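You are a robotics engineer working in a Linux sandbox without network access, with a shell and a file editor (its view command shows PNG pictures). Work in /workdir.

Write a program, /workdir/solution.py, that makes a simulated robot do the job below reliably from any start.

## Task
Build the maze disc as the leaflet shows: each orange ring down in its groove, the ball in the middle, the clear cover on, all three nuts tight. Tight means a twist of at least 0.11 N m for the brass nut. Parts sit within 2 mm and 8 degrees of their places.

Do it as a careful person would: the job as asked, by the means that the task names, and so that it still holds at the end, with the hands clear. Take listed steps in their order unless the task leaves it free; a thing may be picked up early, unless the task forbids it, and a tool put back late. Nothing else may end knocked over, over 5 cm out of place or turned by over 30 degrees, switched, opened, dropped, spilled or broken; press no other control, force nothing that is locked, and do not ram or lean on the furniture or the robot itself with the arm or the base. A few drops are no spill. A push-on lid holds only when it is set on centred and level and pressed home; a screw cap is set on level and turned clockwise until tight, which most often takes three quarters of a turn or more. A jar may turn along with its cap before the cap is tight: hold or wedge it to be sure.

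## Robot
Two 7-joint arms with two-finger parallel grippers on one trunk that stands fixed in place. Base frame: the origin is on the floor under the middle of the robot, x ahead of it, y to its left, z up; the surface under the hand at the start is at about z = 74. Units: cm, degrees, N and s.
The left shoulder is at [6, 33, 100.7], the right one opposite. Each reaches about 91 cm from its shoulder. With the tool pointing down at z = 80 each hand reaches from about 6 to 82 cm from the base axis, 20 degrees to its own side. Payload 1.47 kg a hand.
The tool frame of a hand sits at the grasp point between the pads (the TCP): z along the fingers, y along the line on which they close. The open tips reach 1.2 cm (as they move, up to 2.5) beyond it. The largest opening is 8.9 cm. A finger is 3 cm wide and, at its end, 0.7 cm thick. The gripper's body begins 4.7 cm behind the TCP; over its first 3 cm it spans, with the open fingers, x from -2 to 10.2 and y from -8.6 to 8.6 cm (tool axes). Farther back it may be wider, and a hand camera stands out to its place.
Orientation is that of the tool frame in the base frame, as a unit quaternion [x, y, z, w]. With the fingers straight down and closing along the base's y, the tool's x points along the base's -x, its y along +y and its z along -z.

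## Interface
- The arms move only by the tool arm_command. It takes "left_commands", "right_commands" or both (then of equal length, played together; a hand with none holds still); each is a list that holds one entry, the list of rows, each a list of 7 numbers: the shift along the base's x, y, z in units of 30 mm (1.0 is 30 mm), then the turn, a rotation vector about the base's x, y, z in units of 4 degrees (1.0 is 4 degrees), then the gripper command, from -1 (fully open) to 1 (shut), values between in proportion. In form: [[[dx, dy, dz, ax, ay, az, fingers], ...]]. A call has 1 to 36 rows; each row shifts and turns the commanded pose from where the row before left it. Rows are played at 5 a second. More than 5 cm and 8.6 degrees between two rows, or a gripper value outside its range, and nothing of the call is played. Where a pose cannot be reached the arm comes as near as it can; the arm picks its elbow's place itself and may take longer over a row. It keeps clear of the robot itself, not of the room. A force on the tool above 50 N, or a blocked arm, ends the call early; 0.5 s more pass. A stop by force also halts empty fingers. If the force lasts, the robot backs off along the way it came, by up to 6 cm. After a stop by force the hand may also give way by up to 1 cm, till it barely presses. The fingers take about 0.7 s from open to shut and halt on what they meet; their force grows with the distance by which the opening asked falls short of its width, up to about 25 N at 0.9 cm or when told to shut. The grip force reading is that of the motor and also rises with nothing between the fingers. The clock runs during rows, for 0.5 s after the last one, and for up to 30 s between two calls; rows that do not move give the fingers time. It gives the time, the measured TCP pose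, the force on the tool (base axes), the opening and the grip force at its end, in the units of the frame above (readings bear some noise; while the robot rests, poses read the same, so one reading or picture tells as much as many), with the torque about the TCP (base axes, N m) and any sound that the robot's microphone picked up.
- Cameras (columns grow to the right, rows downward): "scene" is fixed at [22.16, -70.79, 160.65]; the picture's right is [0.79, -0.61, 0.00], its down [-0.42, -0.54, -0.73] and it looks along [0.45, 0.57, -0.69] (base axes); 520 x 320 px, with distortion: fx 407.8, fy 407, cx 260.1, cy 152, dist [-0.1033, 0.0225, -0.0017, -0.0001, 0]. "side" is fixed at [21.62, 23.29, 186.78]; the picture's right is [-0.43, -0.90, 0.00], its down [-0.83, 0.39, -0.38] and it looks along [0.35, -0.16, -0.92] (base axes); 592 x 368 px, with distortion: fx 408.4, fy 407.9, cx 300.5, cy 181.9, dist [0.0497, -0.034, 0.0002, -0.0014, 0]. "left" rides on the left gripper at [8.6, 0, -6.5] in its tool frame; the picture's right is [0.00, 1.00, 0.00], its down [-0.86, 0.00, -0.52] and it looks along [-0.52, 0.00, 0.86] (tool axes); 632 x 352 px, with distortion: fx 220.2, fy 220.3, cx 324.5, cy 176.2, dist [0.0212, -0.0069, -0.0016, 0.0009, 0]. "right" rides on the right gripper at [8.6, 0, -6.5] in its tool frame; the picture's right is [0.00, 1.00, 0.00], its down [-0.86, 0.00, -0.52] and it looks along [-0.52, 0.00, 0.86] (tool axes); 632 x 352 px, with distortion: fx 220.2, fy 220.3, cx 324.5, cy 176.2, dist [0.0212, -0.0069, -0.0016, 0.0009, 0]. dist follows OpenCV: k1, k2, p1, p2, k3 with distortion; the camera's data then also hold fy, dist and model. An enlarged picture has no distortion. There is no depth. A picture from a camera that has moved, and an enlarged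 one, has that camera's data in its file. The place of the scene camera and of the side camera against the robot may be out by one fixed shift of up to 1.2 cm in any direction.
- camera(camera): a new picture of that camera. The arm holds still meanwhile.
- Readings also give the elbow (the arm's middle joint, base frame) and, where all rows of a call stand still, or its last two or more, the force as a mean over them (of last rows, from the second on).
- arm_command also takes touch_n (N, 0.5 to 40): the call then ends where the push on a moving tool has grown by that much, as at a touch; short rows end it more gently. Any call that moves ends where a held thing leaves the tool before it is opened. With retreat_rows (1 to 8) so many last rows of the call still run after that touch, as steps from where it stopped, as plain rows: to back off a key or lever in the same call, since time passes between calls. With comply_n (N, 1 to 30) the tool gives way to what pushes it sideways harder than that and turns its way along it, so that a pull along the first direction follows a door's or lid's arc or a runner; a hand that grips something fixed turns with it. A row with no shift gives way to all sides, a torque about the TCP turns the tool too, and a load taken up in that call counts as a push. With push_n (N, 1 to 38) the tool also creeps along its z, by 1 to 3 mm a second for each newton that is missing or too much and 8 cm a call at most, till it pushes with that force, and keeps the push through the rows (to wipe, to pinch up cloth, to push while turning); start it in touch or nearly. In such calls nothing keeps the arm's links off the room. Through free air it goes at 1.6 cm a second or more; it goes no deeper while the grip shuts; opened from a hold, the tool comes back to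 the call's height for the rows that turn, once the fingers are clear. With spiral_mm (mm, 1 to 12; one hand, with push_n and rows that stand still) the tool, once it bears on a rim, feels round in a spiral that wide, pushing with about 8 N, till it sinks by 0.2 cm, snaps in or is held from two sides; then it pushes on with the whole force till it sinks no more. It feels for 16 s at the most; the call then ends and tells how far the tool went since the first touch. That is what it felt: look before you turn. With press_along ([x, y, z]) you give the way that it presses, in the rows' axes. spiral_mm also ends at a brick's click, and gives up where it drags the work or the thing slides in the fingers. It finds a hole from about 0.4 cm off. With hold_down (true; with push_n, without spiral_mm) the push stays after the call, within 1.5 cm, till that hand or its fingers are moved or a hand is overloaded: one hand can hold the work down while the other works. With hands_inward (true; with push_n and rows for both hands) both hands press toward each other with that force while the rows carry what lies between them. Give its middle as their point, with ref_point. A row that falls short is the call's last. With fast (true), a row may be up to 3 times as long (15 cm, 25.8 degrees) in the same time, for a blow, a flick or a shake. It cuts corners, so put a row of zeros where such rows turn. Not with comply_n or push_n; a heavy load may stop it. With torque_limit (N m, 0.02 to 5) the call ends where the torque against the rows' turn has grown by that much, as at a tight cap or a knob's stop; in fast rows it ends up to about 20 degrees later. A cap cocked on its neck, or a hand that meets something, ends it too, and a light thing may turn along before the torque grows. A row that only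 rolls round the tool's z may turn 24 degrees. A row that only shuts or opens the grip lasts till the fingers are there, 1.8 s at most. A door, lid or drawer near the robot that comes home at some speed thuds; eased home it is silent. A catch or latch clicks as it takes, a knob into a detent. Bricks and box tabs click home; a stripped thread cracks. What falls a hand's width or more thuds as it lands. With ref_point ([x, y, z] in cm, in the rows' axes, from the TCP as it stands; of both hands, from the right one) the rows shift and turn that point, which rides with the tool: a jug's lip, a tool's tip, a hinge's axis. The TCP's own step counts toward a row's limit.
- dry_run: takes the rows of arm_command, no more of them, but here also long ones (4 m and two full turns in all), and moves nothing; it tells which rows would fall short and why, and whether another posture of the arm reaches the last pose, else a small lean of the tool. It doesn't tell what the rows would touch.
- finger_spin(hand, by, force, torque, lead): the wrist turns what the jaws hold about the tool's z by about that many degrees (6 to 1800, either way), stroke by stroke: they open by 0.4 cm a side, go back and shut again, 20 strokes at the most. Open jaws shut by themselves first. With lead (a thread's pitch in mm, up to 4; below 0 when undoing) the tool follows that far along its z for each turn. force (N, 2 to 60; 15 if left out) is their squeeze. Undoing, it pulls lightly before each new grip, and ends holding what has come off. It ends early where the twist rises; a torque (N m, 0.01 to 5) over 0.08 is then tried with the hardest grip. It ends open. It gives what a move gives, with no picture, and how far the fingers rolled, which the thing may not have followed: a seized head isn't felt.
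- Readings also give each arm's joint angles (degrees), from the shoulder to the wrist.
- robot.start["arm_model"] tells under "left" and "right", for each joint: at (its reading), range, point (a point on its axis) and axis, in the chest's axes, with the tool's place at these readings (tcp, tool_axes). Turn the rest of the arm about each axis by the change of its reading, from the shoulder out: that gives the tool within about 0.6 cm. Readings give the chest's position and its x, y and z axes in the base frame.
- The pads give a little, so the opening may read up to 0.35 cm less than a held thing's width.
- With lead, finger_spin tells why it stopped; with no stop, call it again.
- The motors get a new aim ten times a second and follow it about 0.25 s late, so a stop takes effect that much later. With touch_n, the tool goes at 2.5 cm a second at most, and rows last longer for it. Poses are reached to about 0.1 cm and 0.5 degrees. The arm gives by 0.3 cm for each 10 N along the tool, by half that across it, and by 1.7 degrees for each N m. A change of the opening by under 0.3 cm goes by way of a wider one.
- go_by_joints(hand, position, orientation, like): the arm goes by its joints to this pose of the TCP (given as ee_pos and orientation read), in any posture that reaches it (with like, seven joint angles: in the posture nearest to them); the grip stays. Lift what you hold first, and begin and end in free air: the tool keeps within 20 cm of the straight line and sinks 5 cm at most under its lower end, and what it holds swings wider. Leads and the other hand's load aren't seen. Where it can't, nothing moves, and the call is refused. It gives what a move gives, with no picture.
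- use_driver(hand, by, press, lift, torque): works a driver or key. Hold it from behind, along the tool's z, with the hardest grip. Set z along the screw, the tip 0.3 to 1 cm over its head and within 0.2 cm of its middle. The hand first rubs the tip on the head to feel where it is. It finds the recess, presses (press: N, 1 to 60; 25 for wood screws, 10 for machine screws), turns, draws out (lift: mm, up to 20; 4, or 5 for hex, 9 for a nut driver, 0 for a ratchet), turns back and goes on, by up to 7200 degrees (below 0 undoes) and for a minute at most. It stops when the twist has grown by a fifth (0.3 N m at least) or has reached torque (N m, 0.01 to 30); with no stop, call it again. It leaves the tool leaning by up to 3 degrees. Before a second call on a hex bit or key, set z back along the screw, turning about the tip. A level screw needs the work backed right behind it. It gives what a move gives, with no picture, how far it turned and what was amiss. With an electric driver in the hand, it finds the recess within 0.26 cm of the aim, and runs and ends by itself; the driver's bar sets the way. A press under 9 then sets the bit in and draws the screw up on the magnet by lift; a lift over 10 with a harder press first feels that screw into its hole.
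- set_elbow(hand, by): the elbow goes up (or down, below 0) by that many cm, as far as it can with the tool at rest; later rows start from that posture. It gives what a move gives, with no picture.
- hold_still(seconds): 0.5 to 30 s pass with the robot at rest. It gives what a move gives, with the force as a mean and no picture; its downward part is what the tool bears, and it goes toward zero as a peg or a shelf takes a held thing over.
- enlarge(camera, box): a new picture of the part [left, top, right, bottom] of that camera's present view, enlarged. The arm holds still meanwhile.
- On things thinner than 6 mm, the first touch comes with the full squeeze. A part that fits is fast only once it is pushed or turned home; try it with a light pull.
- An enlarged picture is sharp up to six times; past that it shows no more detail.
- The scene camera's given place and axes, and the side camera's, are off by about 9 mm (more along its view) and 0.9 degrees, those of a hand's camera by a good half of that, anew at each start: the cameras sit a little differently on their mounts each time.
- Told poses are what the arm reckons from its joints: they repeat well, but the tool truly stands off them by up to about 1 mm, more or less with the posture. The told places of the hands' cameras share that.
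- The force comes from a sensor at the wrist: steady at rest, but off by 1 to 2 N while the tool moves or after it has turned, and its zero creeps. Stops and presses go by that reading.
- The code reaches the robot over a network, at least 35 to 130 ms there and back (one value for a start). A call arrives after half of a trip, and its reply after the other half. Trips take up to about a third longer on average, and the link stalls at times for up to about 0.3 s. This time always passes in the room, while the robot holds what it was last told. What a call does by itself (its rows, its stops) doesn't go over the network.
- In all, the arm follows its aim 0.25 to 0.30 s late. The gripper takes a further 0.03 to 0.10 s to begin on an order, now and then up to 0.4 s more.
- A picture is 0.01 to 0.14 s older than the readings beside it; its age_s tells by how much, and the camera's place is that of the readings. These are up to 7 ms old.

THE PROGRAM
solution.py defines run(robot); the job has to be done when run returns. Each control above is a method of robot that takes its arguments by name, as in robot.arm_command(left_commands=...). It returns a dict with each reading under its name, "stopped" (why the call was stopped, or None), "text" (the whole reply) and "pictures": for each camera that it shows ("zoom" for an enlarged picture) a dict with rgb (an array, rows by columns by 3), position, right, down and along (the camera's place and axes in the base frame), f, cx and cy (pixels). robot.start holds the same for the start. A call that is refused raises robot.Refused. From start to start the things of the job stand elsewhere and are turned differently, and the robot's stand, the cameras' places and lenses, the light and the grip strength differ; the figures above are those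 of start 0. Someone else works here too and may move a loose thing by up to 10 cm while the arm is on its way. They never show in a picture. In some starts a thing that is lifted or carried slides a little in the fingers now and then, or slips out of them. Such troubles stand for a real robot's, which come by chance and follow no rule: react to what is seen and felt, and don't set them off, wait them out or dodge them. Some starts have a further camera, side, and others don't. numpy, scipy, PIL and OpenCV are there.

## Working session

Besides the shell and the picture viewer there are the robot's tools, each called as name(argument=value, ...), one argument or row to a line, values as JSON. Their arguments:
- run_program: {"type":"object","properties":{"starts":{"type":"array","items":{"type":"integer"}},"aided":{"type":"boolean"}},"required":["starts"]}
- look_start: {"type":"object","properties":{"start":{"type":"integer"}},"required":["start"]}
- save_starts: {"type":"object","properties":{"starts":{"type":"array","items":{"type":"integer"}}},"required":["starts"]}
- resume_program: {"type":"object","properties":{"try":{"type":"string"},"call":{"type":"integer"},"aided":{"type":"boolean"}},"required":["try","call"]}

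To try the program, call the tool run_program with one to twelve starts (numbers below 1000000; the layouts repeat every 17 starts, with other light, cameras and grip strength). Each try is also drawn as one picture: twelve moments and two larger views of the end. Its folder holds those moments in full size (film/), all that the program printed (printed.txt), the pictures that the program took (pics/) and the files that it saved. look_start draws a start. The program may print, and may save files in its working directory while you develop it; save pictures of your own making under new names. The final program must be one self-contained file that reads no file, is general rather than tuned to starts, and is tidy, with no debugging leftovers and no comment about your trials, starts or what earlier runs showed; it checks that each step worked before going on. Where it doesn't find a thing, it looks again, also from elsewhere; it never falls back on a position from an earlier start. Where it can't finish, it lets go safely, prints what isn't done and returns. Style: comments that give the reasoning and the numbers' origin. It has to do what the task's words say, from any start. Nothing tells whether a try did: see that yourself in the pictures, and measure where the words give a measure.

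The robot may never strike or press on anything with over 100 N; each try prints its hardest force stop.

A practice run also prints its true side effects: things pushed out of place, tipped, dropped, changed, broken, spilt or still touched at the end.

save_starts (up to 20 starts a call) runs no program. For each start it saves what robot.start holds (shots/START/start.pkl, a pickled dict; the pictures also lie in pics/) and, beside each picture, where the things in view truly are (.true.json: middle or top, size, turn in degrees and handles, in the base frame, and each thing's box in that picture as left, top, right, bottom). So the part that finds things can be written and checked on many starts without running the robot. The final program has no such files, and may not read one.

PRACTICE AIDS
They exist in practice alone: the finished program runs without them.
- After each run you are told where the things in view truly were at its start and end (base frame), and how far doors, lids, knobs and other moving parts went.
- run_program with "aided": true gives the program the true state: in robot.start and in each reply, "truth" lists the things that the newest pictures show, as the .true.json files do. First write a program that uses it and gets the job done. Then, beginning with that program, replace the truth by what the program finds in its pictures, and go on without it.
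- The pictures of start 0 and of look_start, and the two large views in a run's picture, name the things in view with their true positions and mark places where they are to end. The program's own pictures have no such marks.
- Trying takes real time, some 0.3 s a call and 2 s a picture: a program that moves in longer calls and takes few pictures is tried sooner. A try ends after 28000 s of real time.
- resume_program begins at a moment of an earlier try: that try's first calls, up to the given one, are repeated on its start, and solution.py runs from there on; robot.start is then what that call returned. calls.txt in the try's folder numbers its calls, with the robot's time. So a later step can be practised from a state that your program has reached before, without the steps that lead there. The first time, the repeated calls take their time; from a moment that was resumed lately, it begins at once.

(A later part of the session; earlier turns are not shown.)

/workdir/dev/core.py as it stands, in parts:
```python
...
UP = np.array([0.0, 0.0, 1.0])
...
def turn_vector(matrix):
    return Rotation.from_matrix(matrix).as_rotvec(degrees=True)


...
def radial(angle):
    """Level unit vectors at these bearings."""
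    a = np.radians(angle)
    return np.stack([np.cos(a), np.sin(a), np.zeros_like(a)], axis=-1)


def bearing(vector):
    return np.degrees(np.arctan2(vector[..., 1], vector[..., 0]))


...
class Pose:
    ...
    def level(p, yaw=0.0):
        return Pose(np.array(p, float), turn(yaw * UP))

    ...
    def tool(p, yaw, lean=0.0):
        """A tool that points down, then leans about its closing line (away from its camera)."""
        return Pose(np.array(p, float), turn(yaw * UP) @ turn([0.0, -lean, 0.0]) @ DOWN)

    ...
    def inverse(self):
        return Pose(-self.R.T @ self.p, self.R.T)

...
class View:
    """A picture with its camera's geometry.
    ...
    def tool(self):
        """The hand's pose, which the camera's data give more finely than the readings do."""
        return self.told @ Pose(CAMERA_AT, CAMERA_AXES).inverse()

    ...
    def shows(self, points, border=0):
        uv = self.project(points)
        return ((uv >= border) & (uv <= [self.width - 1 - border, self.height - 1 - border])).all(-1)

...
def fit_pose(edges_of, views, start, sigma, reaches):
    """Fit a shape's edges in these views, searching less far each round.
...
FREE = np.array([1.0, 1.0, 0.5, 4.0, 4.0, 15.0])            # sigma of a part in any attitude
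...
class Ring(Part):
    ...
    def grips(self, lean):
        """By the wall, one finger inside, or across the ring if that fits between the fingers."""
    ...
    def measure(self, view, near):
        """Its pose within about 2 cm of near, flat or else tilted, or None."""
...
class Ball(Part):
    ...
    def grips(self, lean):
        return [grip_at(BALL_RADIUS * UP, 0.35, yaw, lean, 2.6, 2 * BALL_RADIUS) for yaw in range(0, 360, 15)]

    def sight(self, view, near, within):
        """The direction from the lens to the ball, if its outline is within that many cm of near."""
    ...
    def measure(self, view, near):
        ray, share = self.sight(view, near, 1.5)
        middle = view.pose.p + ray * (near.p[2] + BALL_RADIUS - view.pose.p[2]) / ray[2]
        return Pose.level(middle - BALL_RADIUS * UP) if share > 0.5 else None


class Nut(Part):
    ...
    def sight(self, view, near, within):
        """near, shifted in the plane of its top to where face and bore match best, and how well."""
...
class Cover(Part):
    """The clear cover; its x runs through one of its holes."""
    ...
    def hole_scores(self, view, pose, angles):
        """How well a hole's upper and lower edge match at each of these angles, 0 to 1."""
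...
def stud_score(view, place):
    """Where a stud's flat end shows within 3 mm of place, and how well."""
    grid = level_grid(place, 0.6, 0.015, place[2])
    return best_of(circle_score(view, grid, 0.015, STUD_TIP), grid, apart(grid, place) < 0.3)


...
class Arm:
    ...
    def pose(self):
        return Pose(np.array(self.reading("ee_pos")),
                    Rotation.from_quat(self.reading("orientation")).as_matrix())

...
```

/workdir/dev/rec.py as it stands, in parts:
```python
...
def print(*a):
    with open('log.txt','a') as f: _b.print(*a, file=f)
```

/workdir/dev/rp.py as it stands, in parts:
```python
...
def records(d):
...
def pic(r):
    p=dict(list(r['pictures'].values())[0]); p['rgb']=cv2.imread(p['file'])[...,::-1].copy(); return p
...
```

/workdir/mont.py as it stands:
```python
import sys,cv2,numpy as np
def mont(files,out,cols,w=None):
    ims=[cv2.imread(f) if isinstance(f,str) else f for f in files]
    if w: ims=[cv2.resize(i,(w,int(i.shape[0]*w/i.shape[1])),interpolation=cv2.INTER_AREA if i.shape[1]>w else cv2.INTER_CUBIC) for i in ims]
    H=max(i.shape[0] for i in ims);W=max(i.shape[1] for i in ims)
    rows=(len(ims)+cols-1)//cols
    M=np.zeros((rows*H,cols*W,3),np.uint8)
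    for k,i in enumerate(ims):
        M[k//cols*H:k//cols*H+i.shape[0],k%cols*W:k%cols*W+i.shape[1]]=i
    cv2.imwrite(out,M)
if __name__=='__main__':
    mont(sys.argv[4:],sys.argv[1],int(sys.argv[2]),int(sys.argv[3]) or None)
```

```bash
cd /workdir && cat runs/007_start0/log.txt | cut -c1-260; echo; cat runs/008_start0/log.txt | cut -c1-520 | head -70
```

```text
[ 0.06  0.65 -0.07  0.1   0.08  0.21] [60.4   1.99 75.5 ] -0.022273547554299163 0.9961609554955211
largest ring 2 grip [ 6.26 -3.62  3.25] 247.56500982805105 153.7257435070253
 table [ 52.08 -23.64  74.07] 138.58069061204486 0.9460227272727273
 feel False
 gap 0.47 0.5393965778820586 22.9 [0.3, 0.1, 0.3]
   b err mm [-0.66 -0.04 22.7 ] rot [-0.35 -0.25 -0.39] share 0.96 0.97 dish [0.01 0.06 0.15] 0.04 held [ 0.23  0.4  -0.21] [-0.26 -0.12 -0.59] F [0.3, 0.3, -0.2]
   c0 err mm [-0.28 -1.43  6.34] rot [-0.69  0.12  0.12] share 0.80 0.96 dish [-0.09 -0.02  0.4 ] 0.04 held [ 1.4  -0.52  1.05] [-0.73 -0.18 -0.55] F [0.3, 0.0, -0.2]
   c1 err mm [-0.5   0.7   5.36] rot [ 0.71 -0.3   0.25] share 0.76 0.96 dish [-0.08  0.14  0.37] 0.03 held [0.53 0.24 0.04] [-0.23 -0.17 -0.42] F [0.7, -0.2, -0.5]
   d err mm [-0.01  0.13  6.27] rot [ 0.02  0.31 -0.35] share 0.75 0.96 dish [-0.12  0.15  0.2 ] 0.04 held [0.71 0.09 0.33] [-0.33 -0.19 -0.47] F [-0.2, 0.2, -0.3]
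 touch True 0.5900000000000034
   e err mm [-1.11  0.7  -0.33] rot [ 1.14  1.47 -0.15] share 0.58 0.96 dish [-0.16  0.    0.43] 0.07 held [-0.79  1.3  -0.57] [ 0.77  1.   -0.24] F [0.1, 0.1, 0.2]
 spiral [] None 0.6000000000000085
   f err mm [-0.72  0.31  1.01] rot [1.09 0.64 0.21] share 0.66 0.96 dish [ 0.35 -0.12  0.23] 0.18 held [0.28 0.94 1.68] [ 1.17  0.63 -0.55] F [2.0, 1.1, 7.2]
   end err mm [-0.28  0.11  1.57] [0.9  0.14 0.29] 0.6832844574780058 0.9726618705035971
small ring 6 grip [0.   0.   2.52] 75.11395585539627 129.66805584271273
 table [73.72 38.95 74.08] 140.1755145288167 0.9476190476190476
 feel False
 gap 7.34 7.4 24.9 [0.4, -0.5, -0.1]
   b err mm [-0.02  0.52 24.33] rot [-0.25  0.07 -0.21] share 0.90 0.97 dish [0.68 0.03 0.13] 0.15 held [-0.18  0.33 -0.22] [ 0.02  0.24 -0.24] F [0.2, -0.6, -0.2]
   c0 err mm [-0.12  0.32  6.5 ] rot [0.29 0.04 0.53] share 0.90 0.90 dish [0.6  0.02 0.16] 0.13 held [-0.23  0.27 -0.47] [0.09 0.43 0.01] F [0.2, -0.3, 0.0]
   c1 err mm [-0.17  0.19  6.54] rot [-0.2   0.19  0.02] share 0.90 0.91 dish [0.54 0.01 0.35] 0.14 held [-0.23  0.27 -0.48] [0.1  0.43 0.01] F [0.1, -0.4, -0.1]
   d err mm [-0.35 -0.62  5.51] rot [-0.34 -0.29  0.04] share 0.89 0.91 dish [ 0.73 -0.06  0.07] 0.13 held [-0.23  0.26 -0.49] [0.09 0.42 0.03] F [0.2, 0.0, 0.1]
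 touch True 0.35999999999999943
   e err mm [-0.03 -0.34  1.94] rot [-0.51 -0.86 -0.42] share 0.86 0.89 dish [0.56 0.16 0.16] 0.14 held [ 0.05  0.21 -0.31] [-0.09 -0.12 -0.44] F [-0.2, -0.3, -0.5]
 spiral [] None 0.7099999999999937
   f err mm [ 0.2  -0.36  1.56] rot [-1.49 -0.78  1.1 ] share 0.77 0.89 dish [-0.11  0.28  0.25] 0.47 held [-0.08 -0.07  2.9 ] [-2.45 -0.85  0.43] F [-1.3, -1.0, 10.9]
   end err mm [ 0.28 -0.42  1.22] [-1.08 -0.42  1.14] 0.7788461538461539 0.9511494252873564
smallest ring 4 grip [0.   0.   3.22] 126.19045653841826 224.6680558427127
 table [38.71 -2.9  74.02] -116.09267239918846 0.9895833333333334
 feel False
 gap 3.53 3.6 24.7 [0.3, 0.1, -0.2]
   b err mm [ 0.74  0.42 24.38] rot [ 0.09  0.29 -0.6 ] share 1.00 0.97 dish [-0.08  0.3   0.03] 0.49 held [-0.16 -0.02  0.04] [-0.05  0.24  0.04] F [-0.3, -0.1, 0.0]
   c0 err mm [0.52 0.57 6.24] rot [-0.04  0.44  0.02] share 0.89 0.99 dish [-0.19  0.31  0.29] 0.54 held [-0.27 -0.08  0.02] [-0.16  0.3   0.21] F [-0.2, 0.0, -0.1]
   c1 err mm [0.34 0.13 6.45] rot [-0.06 -0.24 -0.06] share 0.89 0.98 dish [-0.37  0.15 -0.04] 0.53 held [-0.24 -0.05  0.05] [-0.24  0.33  0.1 ] F [-0.1, 0.0, -0.2]
   d err mm [0.31 0.02 5.26] rot [ 0.12 -0.12  0.06] share 0.84 1.00 dish [-0.33  0.37  0.12] 0.52 held [-0.2  -0.01  0.12] [-0.07  0.44  0.22] F [-0.3, -0.1, -0.2]
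 touch True 0.36000000000001364
   e err mm [ 0.02 -0.1   1.28] rot [ 0.13 -0.38 -0.13] share 0.75 1.00 dish [-0.02  0.28  0.08] 0.56 held [-0.31 -0.06 -0.08] [-0.07  0.14  0.05] F [-0.7, 0.1, 0.2]
 spiral [] None 0.5800000000000125
   f err mm [ 0.39 -0.17 -0.45] rot [-0.2   0.27  0.08] share 0.49 1.00 dish [0.25 0.17 0.28] 0.58 held [-0.15 -0.07  0.37] [-0.53  0.87  0.2 ] F [-2.4, 1.2, 8.8]
   end err mm [-1.56 -0.49 -2.84] [-0.26  1.82  0.39] 0.4791666666666667 0.8793103448275862

[ 0.08  0.63 -0.07  0.05  0.02  0.3 ] [60.39  1.98 75.5 ] -0.1219501887318464 0.9976046216711286
err [2.65 0.76 4.89]
True err [3.15 0.86 2.89]
push err [2.55 0.76 2.79] [-0.4, 1.3, 7.3]
3.92 [1.45 0.66 2.59]
[-0.05  0.26 60.59]
ball hover True
False
gap 1.19
True [-1.4  -0.4   4.18]
held [('steel ball', [60.0, 2.0, 77.6], -122.0, [77.0, 78.3]), ('ball holder', [73.5, -14.0, 74.6], -90.0, [74.0, 75.2])]
dropped [('steel ball', [60.0, 2.0, 75.9], -122.0, [75.2, 76.7]), ('ball holder', [73.5, -14.0, 74.6], -90.0, [74.0, 75.2])]
later [('steel ball', [60.0, 2.0, 75.9], -122.0, [75.2, 76.7]), ('ball holder', [73.5, -14.0, 74.6], -90.0, [74.0, 75.2])]
ring [('smallest maze ring', [60.2, 1.9, 76.3], -91.0, [75.3, 77.4])]
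gap 2.2
cover lifted {'stopped': None, 'clock': 91.3, 'left_ee_pos': [50.35, 28.23, 84.29], 'left_ft_force': [-0.3, -0.1, -1.3], 'left_wrist_torque': [0.01, -0.04, -0.01], 'left_finger_gap': 2.2, 'left_grip_force': 24.7, 'left_joint angles': [126.8, -12.3, -120.0, 131.5, -15.7, 43.5, -76.3], "left joints allow a turn about the tool's z of": [130.0, -260.0]}
hover [('clear cover', [60.3, 2.0, 79.6], 30.0, [78.7, 80.6]), ('cover rest', [55.0, 27.0, 74.6], -91.0, [74.0, 75.2])]
True [ 0.25 -0.51  3.11]
touch {'stopped': "stopped in row 12 (left hand): the force on the tool changed by as much as was asked; the commanded pose now lies on the row's line, as far along as the tool got", 'clock': 100.8, 'left_ee_pos': [60.42, 1.93, 80.5], 'left_ft_force': [0.0, -0.2, 0.3], 'left_wrist_torque': [0.02, -0.04, 0.01], 'left_finger_gap': 2.2, 'left_grip_force': 24.5, 'left_joint angles': [172.8, -55.4, -126.3, 83.5, -46.8, 65.2, -5.5], "left joints allow a turn about the tool's z of": [170.0, -180.0], 'stopped in row 12 (le
spiral {'stopped': 'stopped in row 3 (left hand): it sank and bears again, or is held from two sides; the commanded pose is now the measured one', 'clock': 109.3, 'left_ee_pos': [60.68, 1.82, 80.12], 'left_ft_force': [-0.1, 0.7, 1.4], 'left_mean force': [0.21, 0.52, 6.53], 'left_wrist_torque': [0.04, 0.07, 0.01], 'left_finger_gap': 2.2, 'left_grip_force': 24.9, 'left_joint angles': [173.5, -56.8, -126.1, 81.8, -47.6, 66.5, -5.7], "left joints allow a turn about the tool's z of": [170.0, -180.0], 'the left tool went
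[ 2.85 -1.61 -0.69]
cover [('clear cover', [60.6, 1.9, 77.9], 30.0, [77.0, 78.9]), ('cover rest', [55.0, 27.0, 74.6], -91.0, [74.0, 75.2])]
nut 0 [76.6 27.7 74. ] 1.6888440331018089 True
gap 2.02
False [ 1.65 26.19  3.01]
touch {'stopped': None, 'clock': 136.9, 'left_ee_pos': [70.06, 4.58, 81.64], 'left_ft_force': [-0.1, -0.1, -0.2], 'left_wrist_torque': [0.02, -0.02, 0.01], 'left_finger_gap': 2.02, 'left_grip_force': 25.0, 'left_joint angles': [175.3, -85.7, -87.6, 51.4, -88.1, 93.4, 18.4], 'left hand out of reach, approached as far as the arm can': 'row 10 (row 10: joint 1 at its end (1 is at the shoulder); short by 0.3 cm and 1.0 degrees)', "left joints allow a turn about the tool's z of": [190.0, -150.0]}
spin {'stopped': 'the grip shut on nothing', 'clock': 156.7, 'left_ee_pos': [70.01, 4.67, 81.36], 'left_ft_force': [0.5, -0.1, -0.2], 'left_mean force': [0.28, -0.03, -0.13], 'left_wrist_torque': [0.02, 0.07, 0.0], 'left_finger_gap': 0.0, 'left_grip_force': 20.4, 'left_joint angles': [175.4, -81.6, -96.4, 51.8, -79.8, 89.2, 28.3], 'fingers rolled': 170.0, 'strokes': 2}
[ 1.15 27.09  0.21]
clock: 156.7
left_ee_pos: [70.01, 4.67, 81.36]
left_orientation: [0.987, -0.16, 0.009, 0.003]
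left_ft_force: [0.5, -0.1, -0.2]
left_mean force: [0.28, -0.03, -0.13]
left_wrist_torque: [0.02, 0.07, 0.0]
left_finger_gap: 0.0
left_grip_force: 20.4
left_joint angles: [175.4, -81.6, -96.4, 51.8, -79.8, 89.2, 28.3]
left_elbow: [35.39, 30.2, 104.41]
right_ee_pos: [30.08, -48.09, 99.94]
right_orientation: [0.516, 0.857, 0.0, -0.001]
right_ft_force: [0.6, 0.0, -0.7]
right_mean force: [0.47, -0.12, -0.77]
right_wrist_torque: [0.01, 0.09, 0.0]
right_finger_gap: 1.94
right_grip_force: 0.0
right_joint angles: [24.5, -54.7, -40.2, 142.7, -31.9, 85.4, -116.5]
right_elbow: [-12.3, -44.99, 120.92]
chest position: [0.01, 0.01, 100.71]
chest axes: [[1.0, 0.0, 0.0], [0.0, 1.0, 0.0], [0.0, 0.0, 1.0]]
fingers rolled: 170.0
strokes: 2
stopped: the grip shut on nothing
spin {'stopped': 'the jaws are shut, and hold nothing', 'clock': 158.8, 'left_ee_pos': [70.01, 4.66, 81.36], 'left_ft_force': [0.2, -0.1, -0.1], 'left_mean force': [0.36, -0.12, -0.17], 'left_wrist_torque': [0.02, 0.02, 0.0], 'left_finger_gap': 0.0, 'left_grip_force': 20.0, 'left_joint angles': [175.4, -81.6, -96.4, 51.8, -79.8, 89.2, 28.3], 'fingers rolled': 0.0, 'strokes': 0}
[ 1.15 26.99  0.21]
spin {'stopped': 'the jaws are shut, and hold nothing', 'clock': 160.9, 'left_ee_pos': [70.01, 4.67, 81.36], 'left_ft_force': [0.2, -0.3, -0.4], 'left_mean force': [0.37, -0.07, -0.18], 'left_wrist_torque': [0.04, 0.03, 0.0], 'left_finger_gap': 0.0, 'left_grip_force': 20.8, 'left_joint angles': [175.4, -81.6, -96.4, 51.8, -79.8, 89.2, 28.3], 'fingers rolled': 0.0, 'strokes': 0}
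[ 1.15 27.09  0.21]
spin {'stopped': 'the jaws are shut, and hold nothing', 'clock': 163.0, 'left_ee_pos': [70.01, 4.67, 81.36], 'left_ft_force': [0.3, 0.1, -0.2], 'left_mean force': [0.31, -0.16, -0.27], 'left_wrist_torque': [0.0, 0.05, 0.0], 'left_finger_gap': 0.0, 'left_grip_force': 20.4, 'left_joint angles': [175.4, -81.6, -96.4, 51.8, -79.8, 89.2, 28.3], 'fingers rolled': 0.0, 'strokes': 0}
[ 1.15 27.09  0.21]
nut [('brass nut', [76.1, 6.4, 74.7], -22.0, [74.0, 75.5]), ('brass nut', [66.0, 14.9, 74.7], 161.0, [74.0, 75.5]), ('brass nut', [73.5, 9.0, 74.7], 151.0, [74.0, 75.5])]
nut 1 [66.  14.9 74. ] 9.813093933142348 True
gap 2.02
True [-0.92  0.12 -0.79]
touch {'stopped': "stopped in row 9 (left hand): the force on the tool changed by as much as was asked; the commanded pose now lies on the row's line, as far along as the tool got", 'clock': 182.4, 'left_ee_pos': [55.57, 10.23, 81.26], 'left_ft_force': [0.2, -0.1, 0.1], 'left_wrist_torque': [0.0, 0.04, -0.01], 'left_finger_gap': 2.02, 'left_grip_force': 24.7, 'left_joint angles': [143.5, -82.6, -87.8, 103.8, -82.3, 90.3, 33.0], "left joints allow a turn about the tool's z of": [200.0, -140.0], 'stopped in row 9 (le
spiral {'stopped': 'stopped in row 3 (left hand): it sank and bears again, or is held from two sides; the commanded pose is now the measured one', 'clock': 191.9, 'left_ee_pos': [55.63, 10.23, 80.74], 'left_ft_force': [0.8, -0.2, 0.8], 'left_mean force': [0.53, -0.07, 5.43], 'left_wrist_torque': [-0.05, 0.03, -0.01], 'left_finger_gap': 2.02, 'left_grip_force': 25.4, 'left_joint angles': [143.8, -82.2, -88.9, 103.3, -81.5, 89.3, 31.3], "left joints allow a turn about the tool's z of": [200.0, -170.0], 'the left tool
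[-0.32  0.12 -5.99]
spin {'stopped': None, 'clock': 251.5, 'left_ee_pos': [55.63, 10.21, 80.56], 'left_ft_force': [0.5, 0.2, 0.0], 'left_mean force': [0.58, 0.14, 0.22], 'left_wrist_torque': [-0.24, 0.19, -0.02], 'left_finger_gap': 3.1, 'left_grip_force': 0.1, 'left_joint angles': [145.2, -69.1, -98.6, 103.4, -70.7, 78.2, -150.8], 'fingers rolled': 1080.0, 'strokes': 7}
[-0.32 -0.08 -7.79]
clock: 251.5
left_ee_pos: [55.63, 10.21, 80.56]
left_orientation: [0.306, 0.952, 0.003, -0.008]
```

```bash
cd /workdir && cat runs/009_start0/log.txt | cut -c1-220 | head -60; ls runs/008_start0 | tail -30; tail -5 runs/008_start0/calls.txt | cut -c1-200
```

```text
right start  [  81.9  -28.9  -46.8  115.   -20.3   85.8 -139.7] [8.2, -44.41, 128.09] err [0. 0. 0.] [0. 0. 0.] 0.0 []
right natural None [  48.7  -19.2  -23.   115.6   -7.    82.3 -152.3] [4.21, -38.09, 130.01] err [ 0.2 -0.1  0. ] [-0.    0.11  0.  ] 1.6 []
left start  [  79.6  -15.4  -48.9  122.9  -12.5   67.9 -143.5] [9.1, 38.1, 129.91] err [-0.1  0.   0.1] [0. 0. 0.] 1.6 []
left natural None [  47.2  -10.4  -19.7  123.2   -3.8   66.7 -150.7] [7.01, 34.5, 130.41] err [-0.1  0.  -0.4] [-0.11  0.11  0.  ] 3.0 []
right (60, -2, 88) 25 0 slack 9.0 True [  43.7   35.4  -18.5   83.9   11.9   62.6 -161.8] [22.4, -19.69, 121.69] err [-0.8  0.  -0.1] [ 0.    0.   -0.04] 6.1 []
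right (60, -2, 88) 290 0 slack 9.0 True [ 70.7  52.5 -63.   81.3  47.3  74.6  84.8] [18.59, -11.21, 116.63] err [ 0.3 -0.1  0.4] [ 0.09 -0.07 -0.04] 13.7 []
right (69, -2, 86) 160 0 slack 1.5 True [ 41.9  62.6 -39.2  46.   34.6  80.  -32.1] [28.99, -16.8, 110.61] err [-0.8 -0.5  1.3] [-0.2   0.17  0.47] 17.7 []
right (44, -38, 84) 100 0 slack 33.2 True [ 59.7 -11.9 -67.9 144.8 -16.8  40.9 -67.5] [8.1, -39.01, 129.81] err [-1.1  0.1  1.4] [ 0.07 -0.09  0.02] 21.5 []
right (60, -2, 86) 200 0 slack 9.4 True [ 63.2  45.2 -47.   83.8  34.6  66.2   0.6] [19.9, -13.9, 118.83] err [-1.3 -0.3  0.5] [-0.01  0.11  0.12] 25.1 []
right (34, 0, 84) 180 -30 slack 40.6 True [ 68.1  -2.5 -26.3 158.  -32.9  -6.3  25.3] [9.39, -30.68, 130.2] err [-0.7 -0.3  1.7] [0.04 0.35 0.33] 28.1 []
right (84, -32, 84) 180 -30 slack 5.8 True [ 157.4  -59.5 -143.1   68.4  -47.3   34.8   23.3] [32.49, -40.59, 112.0] err [-0.4 -0.6  1. ] [0.76 0.46 0.43] 33.0 []
right (50, 20, 84) 40 0 slack 3.1 False [175.3 -78.9 -91.5  76.3 -86.   89.5 -70.8] [35.1, -30.1, 106.21] err [0. 0. 0.] [0. 0. 0.] 38.0 ['row 22 (row 22: joint 1 at its end (1 is at the shoulder); short by 2.2 cm and 7.
right (40, -65, 100) 30 0 slack 19.0 True [  73.7  -82.6  -59.1  106.6  -72.5  117.  -100.4] [2.3, -61.8, 107.09] err [-0.6  0.7  0.3] [-0.09  0.07  0.13] 44.0 []
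right natural None [ -29.4   -1.6  -13.7  113.4   -0.4   68.3 -149.9] [9.1, -36.19, 130.1] err [-0.1 -0.1 -0.7] [-0.   -0.    0.13] 47.0 []
right (60, -2, 88) 25 0 slack 9.0 True [  12.3   36.6   23.8   83.2  -15.8   63.6 -146. ] [26.4, -26.39, 121.4] err [0.2 0.2 0.5] [-0.23  0.1   0.18] 52.4 []
right (60, -2, 88) 290 0 slack 9.0 True [ 45.1  35.7 -20.4  83.7  13.3  62.8 102. ] [22.19, -19.29, 121.59] err [ 0.2 -0.1  0.8] [ 0.01 -0.16  0.28] 60.0 []
right (69, -2, 86) 160 0 slack 1.5 True [ 24.8  57.6   3.3  47.1  -2.9  75.4 -19.3] [30.91, -21.22, 112.0] err [-0.2  0.3  1. ] [-0.04  0.11  0.47] 64.0 []
right (44, -38, 84) 100 0 slack 33.2 True [ -1.4  -4.7  -6.2 145.1  -0.7  39.7 -79.7] [8.81, -33.6, 130.3] err [-1.1 -0.4  1.9] [0.09 0.07 0.11] 67.8 []
right (60, -2, 86) 200 0 slack 9.4 True [27.1 35.   3.8 85.9 -2.7 59.  21.6] [24.59, -23.09, 121.69] err [-1.4  0.1  1.1] [ 0.02 -0.23  0.12] 71.6 []
right (34, 0, 84) 180 -30 slack 40.6 True [ 40.5  -2.7  16.2 158.5  29.3  -6.3 -23.3] [7.79, -29.49, 130.21] err [-1.2 -0.8  2.1] [-0.46 -0.28  0.38] 74.2 []
right (84, -32, 84) 180 -30 slack 5.8 True [ 12.6  53.7 -17.5  70.9  24.   28.7 -14. ] [32.31, -28.69, 113.99] err [-1.2 -1.4  2.1] [-0.58  0.45  0.54] 79.1 []
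right (50, 20, 84) 40 0 slack 3.1 False [ 14.6  49.8  41.7  77.1 -39.8  62.4 -94.8] [29.2, -23.31, 116.59] err [0. 0. 0.] [0. 0. 0.] 85.3 ['row 24 (row 24: the arm would meet the other arm; short by 2.2 cm and 7.0 degree
refused it found no way there; nothing moved
right (40, -65, 100) 30 0 slack 19.0 True [ -62.5   -1.5   19.1  112.9    0.8   68.8 -150.1] [9.39, -35.9, 130.11] err [1.2 0.3 1.3] [ 0.32  0.05 -0.44] 91.6 []
right natural None [ -62.5   -1.6   19.1  113.2    0.4   68.5 -150.2] [9.39, -35.9, 130.11] err [ 0.2  0.1 -0.3] [ 0.04  0.25 -0.12] 93.1 []
left (60, 2, 88) 25 0 slack 8.9 True [  41.3   35.1  -15.2   83.7    9.8   62.5 -160.9] [22.7, 20.19, 121.81] err [ 0.2 -0.2  0.5] [ 0.   -0.   -0.18] 95.7 []
left (60, 2, 88) 290 0 slack 8.9 True [ 69.6  50.9 -60.3  81.4  44.7  73.2  85.9] [18.8, 11.71, 117.21] err [ 0.5 -0.1 -0.2] [ 0.07 -0.09 -0.11] 103.3 []
left (69, 2, 86) 160 0 slack 1.5 True [ 40.1  61.5 -34.   46.3  30.3  78.8 -30.9] [29.21, 17.3, 110.89] err [-0.2  0.2  0.6] [-0.21  0.09 -0.46] 107.3 []
left (44, 38, 84) 100 0 slack 33.1 True [ 54.3  -9.7 -62.3 144.9 -13.2  40.4 -70. ] [8.29, 37.79, 130.0] err [-1.3 -0.2  1.2] [-0.16 -0.02  0.09] 111.1 []
left (60, 2, 86) 200 0 slack 9.3 True [ 61.   43.7 -43.3  83.9  31.4  65.1   2.1] [20.31, 14.6, 119.19] err [-0.8 -0.3  0.6] [ 0.24  0.09 -0.35] 114.7 []
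left (34, 0, 84) 180 -30 slack 40.5 True [ 63.7  -2.8 -17.5 159.5 -13.3  -6.8   9.5] [8.99, 30.5, 130.2] err [-0.4  0.3  1.1] [-0.17  0.26 -0.5 ] 117.9 []
left (84, 32, 84) 180 -30 slack 5.8 True [ 157.1  -59.6 -142.8   68.5  -47.3   34.3   22.6] [32.5, 40.71, 111.89] err [0.3 0.5 0.8] [-0.86  0.21 -0.91] 123.0 []
left (50, -20, 84) 40 0 slack 3.1 False [175.3 -78.7 -91.8  75.8 -85.5  89.5 -70.8] [35.1, 30.1, 106.3] err [0. 0. 0.] [0. 0. 0.] 127.8 ['row 21 (row 21: joint 1 at its end (1 is at the shoulder); short by 0.4 cm and 1.0
left (40, 65, 100) 30 0 slack 19.0 True [  73.   -82.4  -59.3  106.9  -72.5  116.3 -100.6] [1.91, 61.82, 107.19] err [-1.7  1.5  0. ] [ 0.21 -0.28  0.08] 133.8 []
left natural None [ -31.3   -1.6  -11.9  113.3   -0.3   68.3 -150. ] [9.09, 36.2, 130.11] err [ 0.   0.3 -0.8] [-0.07  0.09 -0.24] 136.7 []
left (60, 2, 88) 25 0 slack 8.9 True [  11.1   36.8   25.4   83.4  -16.5   63.5 -145.5] [26.49, 26.69, 121.3] err [ 0.1 -1.   0.5] [-0.11  0.   -0.06] 142.1 []
left (60, 2, 88) 290 0 slack 8.9 True [ 45.8  36.  -21.5  83.6  14.1  62.9 101.6] [22.1, 19.2, 121.5] err [ 0.3 -0.5  0.4] [-0.09 -0.07 -0.27] 149.7 []
left (69, 2, 86) 160 0 slack 1.5 True [ 25.2  57.2   2.4  47.8  -2.2  74.9 -19.3] [30.81, 21.12, 112.2] err [-0.2  0.1  1.4] [ 0.11 -0.04 -0.2 ] 153.7 []
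left (44, 38, 84) 100 0 slack 33.1 True [ -2.7  -4.7  -4.8 145.2  -0.5  39.6 -79.8] [8.79, 33.59, 130.3] err [-1.3  0.1  1.4] [-0.16 -0.02 -0.07] 157.5 []
left (60, 2, 86) 200 0 slack 9.3 True [27.7 35.1  2.9 85.8 -1.9 59.  21.1] [24.61, 22.9, 121.7] err [-1.4 -0.5  1.1] [-0.12 -0.1  -0.12] 161.2 []
left (34, 0, 84) 180 -30 slack 40.5 True [ 40.   -2.5  17.  158.3  30.7  -6.2 -23.9] [7.89, 29.41, 130.18] err [-1.7  0.3  0.9] [ 0.3   0.1  -0.07] 163.9 []
left (84, 32, 84) 180 -30 slack 5.8 True [ 15.2  54.5 -21.3  71.1  30.1  28.7 -16.9] [32.3, 27.81, 113.69] err [-1.2  0.9  0.7] [ 0.13 -0.02 -0.17] 168.7 []
left (50, -20, 84) 40 0 slack 3.1 True [  43.2   53.8   13.3   58.2  -11.5   69.2 -135.2] [24.59, 13.9, 113.91] err [-0.6 -0.8  1.5] [ 0.    0.   -0.25] 175.1 []
left (40, 65, 100) 30 0 slack 19.0 True [ -10.    -2.   -32.6  113.3   -1.    68.5 -149.2] [8.8, 36.41, 130.11] err [ 0.7 -1.5  0.7] [-0.09 -0.07 -0.24] 181.9 []
left natural None [ -10.1   -1.8  -32.7  113.2   -1.    68.4 -149.5] [8.93, 36.4, 130.1] err [0.3 0.3 0.4] [-0.09 -0.07 -0.24] 183.2 []
cov_b1.png
cov_b2.png
cov_c.png
cov_d.png
cov_d0.png
cov_d1.png
cov_d2.png
cov_e.png
film
film.png
log.txt
nut0_a.png
nut0_b.png
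nut0_c.png
nut0_d.png
nut0_e.png
nut1_a.png
nut1_b.png
nut1_c.png
nut1_d.png
nut1_e.png
nut2_a.png
nut2_b.png
nut2_c.png
nut2_d.png
nut2_e.png
pics
printed.txt
rec.pkl
solution.py
132 385.2 s finger_spin
133 386.9 s arm_command
134 388.7 s arm_command
135 388.7 s enlarge
136 388.8 s camera
```

```bash
cd /workdir && cat src/[1-8]*.py > dev/core.py && cd dev && python3 - <<'E'
from rp import *
R=records('008_start0')
for i,(n,k,r) in enumerate(R):
    if r.get('pictures') and i>14: print(i,n,k,r.get('left_ee_pos'),r.get('left_finger_gap'),r.get('right_finger_gap'))
E
cd /workdir && python3 mont.py /tmp/m.png 3 1500 runs/008_start0/{ball_a,ball_b,ball_c,ball_e,cov_b,cov_b0,cov_b1,cov_b2,nut1_a,nut1_b,nut1_c,nut1_e}.png
```

```text
15 enlarge {'camera': 'left', 'box': [230, 107, 420, 212]} None None None
22 enlarge {'camera': 'left', 'box': [144, 96, 505, 297]} None None None
31 enlarge {'camera': 'right', 'box': [265, 154, 384, 221]} None None None
36 enlarge {'camera': 'right', 'box': [255, 190, 393, 267]} None None None
38 enlarge {'camera': 'right', 'box': [211, 138, 440, 266]} None None None
40 enlarge {'camera': 'right', 'box': [236, 162, 415, 262]} None None None
41 camera {'camera': 'side'} None None None
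43 camera {'camera': 'side'} None None None
45 enlarge {'camera': 'right', 'box': [254, 141, 394, 219]} None None None
46 camera {'camera': 'side'} None None None
47 camera {'camera': 'side'} None None None
50 camera {'camera': 'left'} None None None
51 enlarge {'camera': 'left', 'box': [270, 198, 376, 257]} None None None
52 enlarge {'camera': 'left', 'box': [375, 61, 481, 120]} None None None
53 enlarge {'camera': 'left', 'box': [162, 63, 267, 122]} None None None
58 camera {'camera': 'left'} None None None
59 enlarge {'camera': 'left', 'box': [271, 269, 376, 328]} None None None
60 enlarge {'camera': 'left', 'box': [443, 90, 557, 154]} None None None
61 enlarge {'camera': 'left', 'box': [88, 92, 201, 155]} None None None
63 camera {'camera': 'left'} None None None
65 camera {'camera': 'left'} None None None
66 camera {'camera': 'side'} None None None
67 enlarge {'camera': 'left', 'box': [271, 269, 376, 328]} None None None
68 enlarge {'camera': 'left', 'box': [443, 90, 558, 154]} None None None
69 enlarge {'camera': 'left', 'box': [87, 92, 201, 155]} None None None
74 camera {'camera': 'left'} None None None
75 camera {'camera': 'side'} None None None
77 enlarge {'camera': 'left', 'box': [272, 130, 377, 188]} None None None
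83 enlarge {'camera': 'left', 'box': [335, 149, 526, 256]} None None None
85 enlarge {'camera': 'left', 'box': [346, 147, 472, 217]} None None None
88 enlarge {'camera': 'left', 'box': [296, 157, 446, 241]} None None None
95 enlarge {'camera': 'left', 'box': [305, 149, 437, 223]} None None None
96 camera {'camera': 'side'} None None None
98 enlarge {'camera': 'left', 'box': [271, 129, 376, 188]} None None None
104 enlarge {'camera': 'left', 'box': [226, 153, 417, 259]} None None None
106 enlarge {'camera': 'left', 'box': [250, 172, 393, 251]} None None None
108 enlarge {'camera': 'left', 'box': [248, 177, 396, 260]} None None None
115 enlarge {'camera': 'left', 'box': [271, 134, 376, 193]} None None None
116 camera {'camera': 'side'} None None None
118 enlarge {'camera': 'left', 'box': [280, 113, 385, 171]} None None None
124 enlarge {'camera': 'left', 'box': [412, 293, 517, 352]} None None None
126 enlarge {'camera': 'left', 'box': [426, 293, 531, 352]} None None None
128 enlarge {'camera': 'left', 'box': [432, 293, 537, 352]} None None None
135 enlarge {'camera': 'left', 'box': [490, 234, 595, 292]} None None None
136 camera {'camera': 'side'} None None None
```

View /tmp/m.png

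```text
read_image /tmp/m.png failed: ret.returncode=1, ret.stderr=b'convert: the picture is 4500x3340 pixels; each side may be at most 4096\n'
```

```bash
cd /workdir && cat mont.py; python3 mont.py /tmp/m.png 3 500 runs/008_start0/{ball_a,ball_b,ball_c,ball_e,cov_b,cov_b0,cov_b1,cov_b2,nut1_a,nut1_b,nut1_c,nut1_e}.png
```

```text
import sys,cv2,numpy as np
def mont(files,out,cols,w=None):
    ims=[cv2.imread(f) if isinstance(f,str) else f for f in files]
    if w: ims=[cv2.resize(i,(w,int(i.shape[0]*w/i.shape[1])),interpolation=cv2.INTER_AREA if i.shape[1]>w else cv2.INTER_CUBIC) for i in ims]
    H=max(i.shape[0] for i in ims);W=max(i.shape[1] for i in ims)
    rows=(len(ims)+cols-1)//cols
    M=np.zeros((rows*H,cols*W,3),np.uint8)
    for k,i in enumerate(ims):
        M[k//cols*H:k//cols*H+i.shape[0],k%cols*W:k%cols*W+i.shape[1]]=i
    cv2.imwrite(out,M)
if __name__=='__main__':
    mont(sys.argv[4:],sys.argv[1],int(sys.argv[2]),int(sys.argv[3]) or None)
```

View /tmp/m.png

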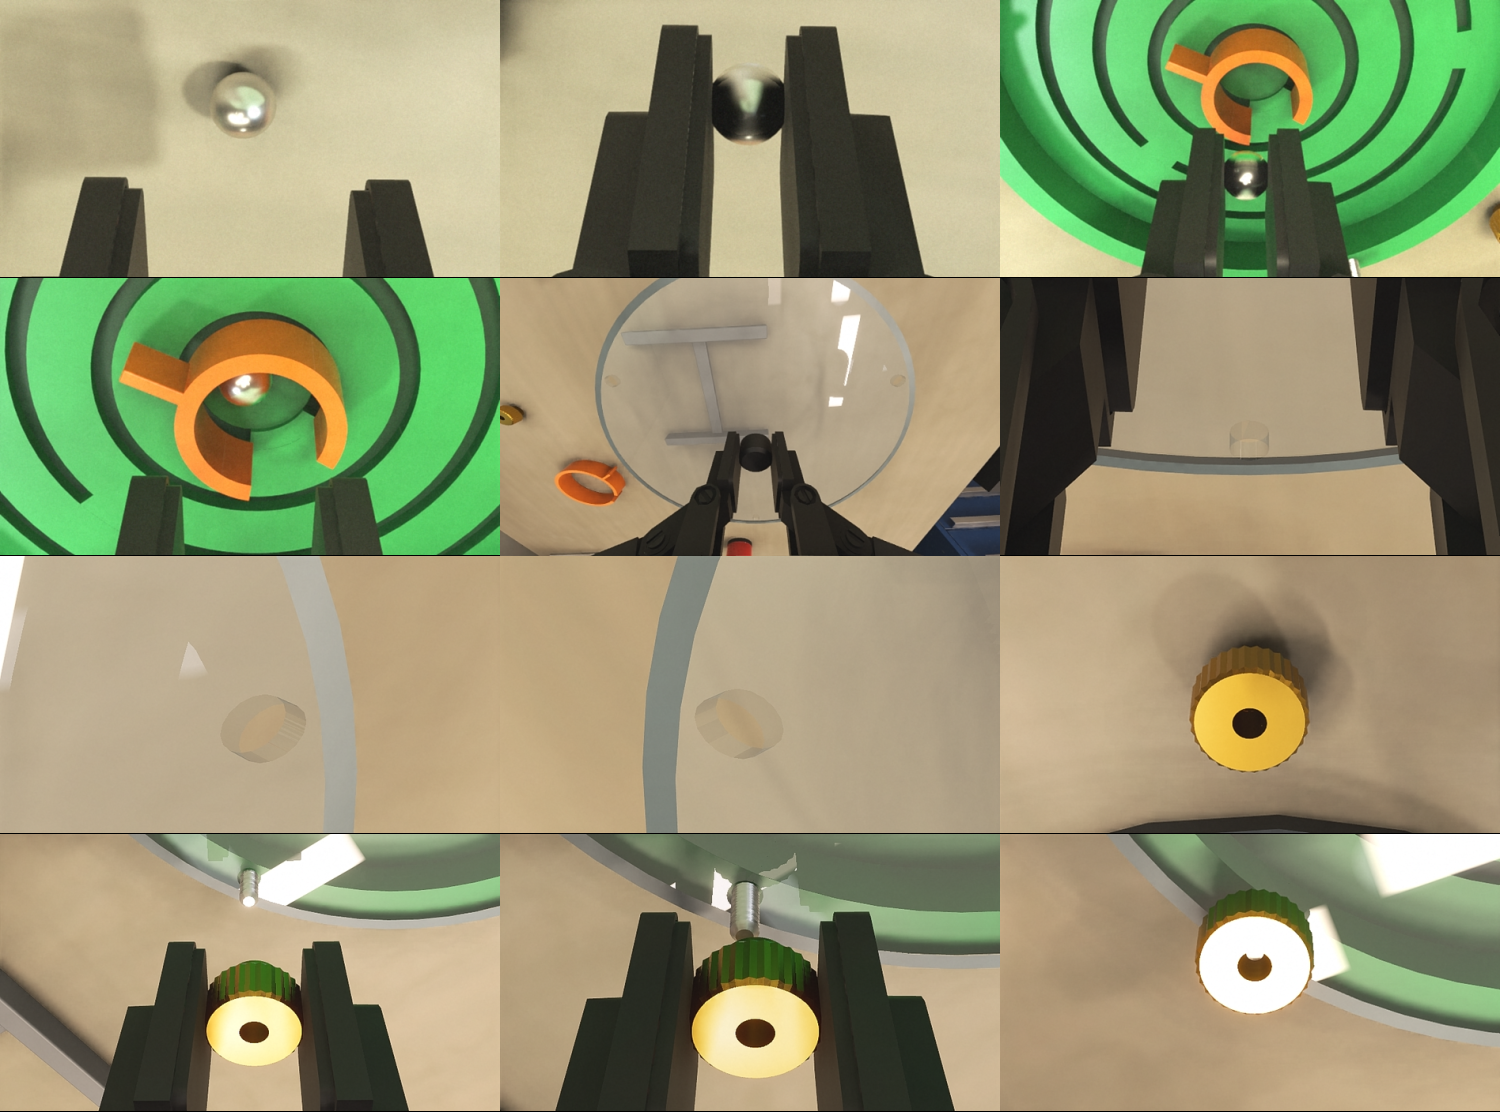

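```bash
cd /workdir/dev && cat > t4.py <<'E'
from rp import *
from core import *
import time
R=records('008_start0')
mL=np.array([0.08,0.63,-0.07,0.05,0.02,0.3]); dish=Pose.level((60.39,1.98,75.5),-.12)
def V(i):
    side=R[i][1]['camera']; j=i
    while side+'_finger_gap' not in R[j][2]: j-=1
    return View(pic(R[i][2]),mL if side=='left' else np.zeros(6),R[j][2][side+'_finger_gap'])
b=Ball()
v=V(31); print('ball table',b.sight(v,Pose.level((76,-21,74)),1.5),b.measure(v,Pose.level((76,-21,74))))
for i in (36,38,40):
    v=V(i); near=v.tool@b.grips(0)[0].hand.inverse()
    ray,sh=b.sight(v,near,1.5); print('ball hand',i,v.tool.inverse()(v.pose.p+ray),v.tool.inverse()(near.p+.6*UP),sh)
v=V(45); ray,sh=b.sight(v,dish@b.seats[0],1.0); print('ball in dish',v.pose.p+ray,sh)
n=Nut()
for i,p in((77,(76.6,27.7,74)),(98,(66,14.9,74))):
    v=V(i); print('nut',n.sight(v,Pose.level(p),1.5)[1],n.measure(v,Pose.level(p)))
for i in (104,106,108):
    v=V(i); near=v.tool@n.grips(0)[0].hand.inverse(); p,sh=n.sight(v,near,.8); q,s2=fit_pose(n.edges,[v],p,FREE*[1,1,1,1,1,.001],(.12,.06,.04))
    d=near.inverse()@q; print('nut hand',sh,s2,d.p*10,turn_vector(d.R), q.p)
    print('  stud',stud_score(v,dish(9.5*radial(np.array(120.))+2.8*UP)),dish(9.5*radial(np.array(120.))+2.8*UP))
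v=V(115); near=dish@Pose.level(9.5*radial(np.array(120.))+1.9*UP); p,sh=n.sight(v,near,.8); q,s2=fit_pose(n.edges,[v],p,FREE*[1,1,1,1,1,.001],(.12,.06,.04)); print('tight',sh,s2,q.p,near.p,q.tilt)
c=Cover()
v=V(50); q=c.measure(v,Pose.level((50,28,75))); print('cover',q.p,q.tilt)
for i,J in((58,(59,60,61)),(63,()),(65,(67,68,69))):
    v=V(i); near=v.tool@Pose.tool(c.grips(0)[0].hand.p,0).inverse()
    q,sh=fit_pose(c.edges,[v],near,FREE*[1,1,1,1,1,.001],(.6,.3,.15,.1)); d=near.inverse()@q; print('cover hand',i,sh,d.p*10,turn_vector(d.R))
    for j in J:
        w=V(j); a=np.arange(-180,180,.5); ok=w.shows(q(9.5*radial(a)),60); mid=bearing(radial(a[ok]).mean(0)); a=np.arange(mid-10,mid+10,.1)
        t=time.time(); s=c.hole_scores(w,q,a); print('   hole',j,round(a[s.argmax()],2),s.max(),s[abs(a-a[s.argmax()])>3].max(),time.time()-t)
E
python3 t4.py
```

```text
ball table (array([ -6.81,  -1.08, -15.37]), np.float32(0.82204604)) Pose(p=array([ 76.85, -21.02,  74.  ]), R=array([[1., 0., 0.],
       [0., 1., 0.],
       [0., 0., 1.]]))
ball hand 36 [ 0.44 -0.1   2.54] [0.08 0.   2.19] 0.5200626
ball hand 38 [ 0.38 -0.07  2.56] [0.   0.   2.18] 0.3772756
ball hand 40 [ 0.4  -0.09  2.58] [0.   0.   2.18] 0.43457988
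ball in dish [59.89  2.06 75.61] 0.5021373
nut 0.9986458 Pose(p=array([76.55, 27.64, 74.01]), R=array([[ 1.,  0.,  0.],
       [-0.,  1.,  0.],
       [-0., -0.,  1.]]))
nut 0.9976356 Pose(p=array([65.92, 14.86, 74.01]), R=array([[ 1.,  0.,  0.],
       [-0.,  1.,  0.],
       [-0., -0.,  1.]]))
nut hand 0.8312256 1.0 [ 0.15 -0.    1.82] [ 0.14 -0.36  0.  ] [55.55 10.17 81.47]
  stud (array([55.72, 10.23, 78.3 ]), np.float32(0.9687727)) [55.66 10.22 78.3 ]
nut hand 0.85410255 1.0 [-0.06 -0.02  2.  ] [ 0.11 -0.17  0.  ] [55.55 10.13 79.01]
  stud (array([55.73, 10.25, 78.3 ]), np.float32(0.5120833)) [55.66 10.22 78.3 ]
nut hand 0.8431508 1.0 [ 0.01 -0.02  1.93] [ 0.15 -0.2   0.  ] [55.54 10.19 78.41]
  stud (array([55.39, 10.28, 78.3 ]), np.float32(0.3367699)) [55.66 10.22 78.3 ]
tight 0.7736479 0.9629629629629629 [55.69 10.16 77.47] [55.66 10.22 77.4 ] 0.15495746584121745
cover [50.31 28.12 75.32] 0.4227582336491064
cover hand 58 0.9883040935672515 [ 0.21 -0.02  1.33] [-0.11  0.09  0.  ]
   hole 59 -0.45 0.31278846 0.11820283 0.014638185501098633
   hole 60 119.65 0.71935034 0.1739634 0.026658296585083008
   hole 61 -120.1 0.6509641 0.22035292 0.026002883911132812
cover hand 63 0.9824561403508771 [ 0.22 -0.06  1.31] [-0.05  0.09 -0.  ]
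cover hand 65 0.9766081871345029 [ 0.22 -0.06  1.32] [-0.07  0.12 -0.  ]
   hole 67 -0.35 0.33459377 0.1585036 0.013736963272094727
   hole 68 119.45 0.585687 0.19479693 0.015046834945678711
   hole 69 -120.1 0.48590457 0.20418814 0.016536474227905273
```

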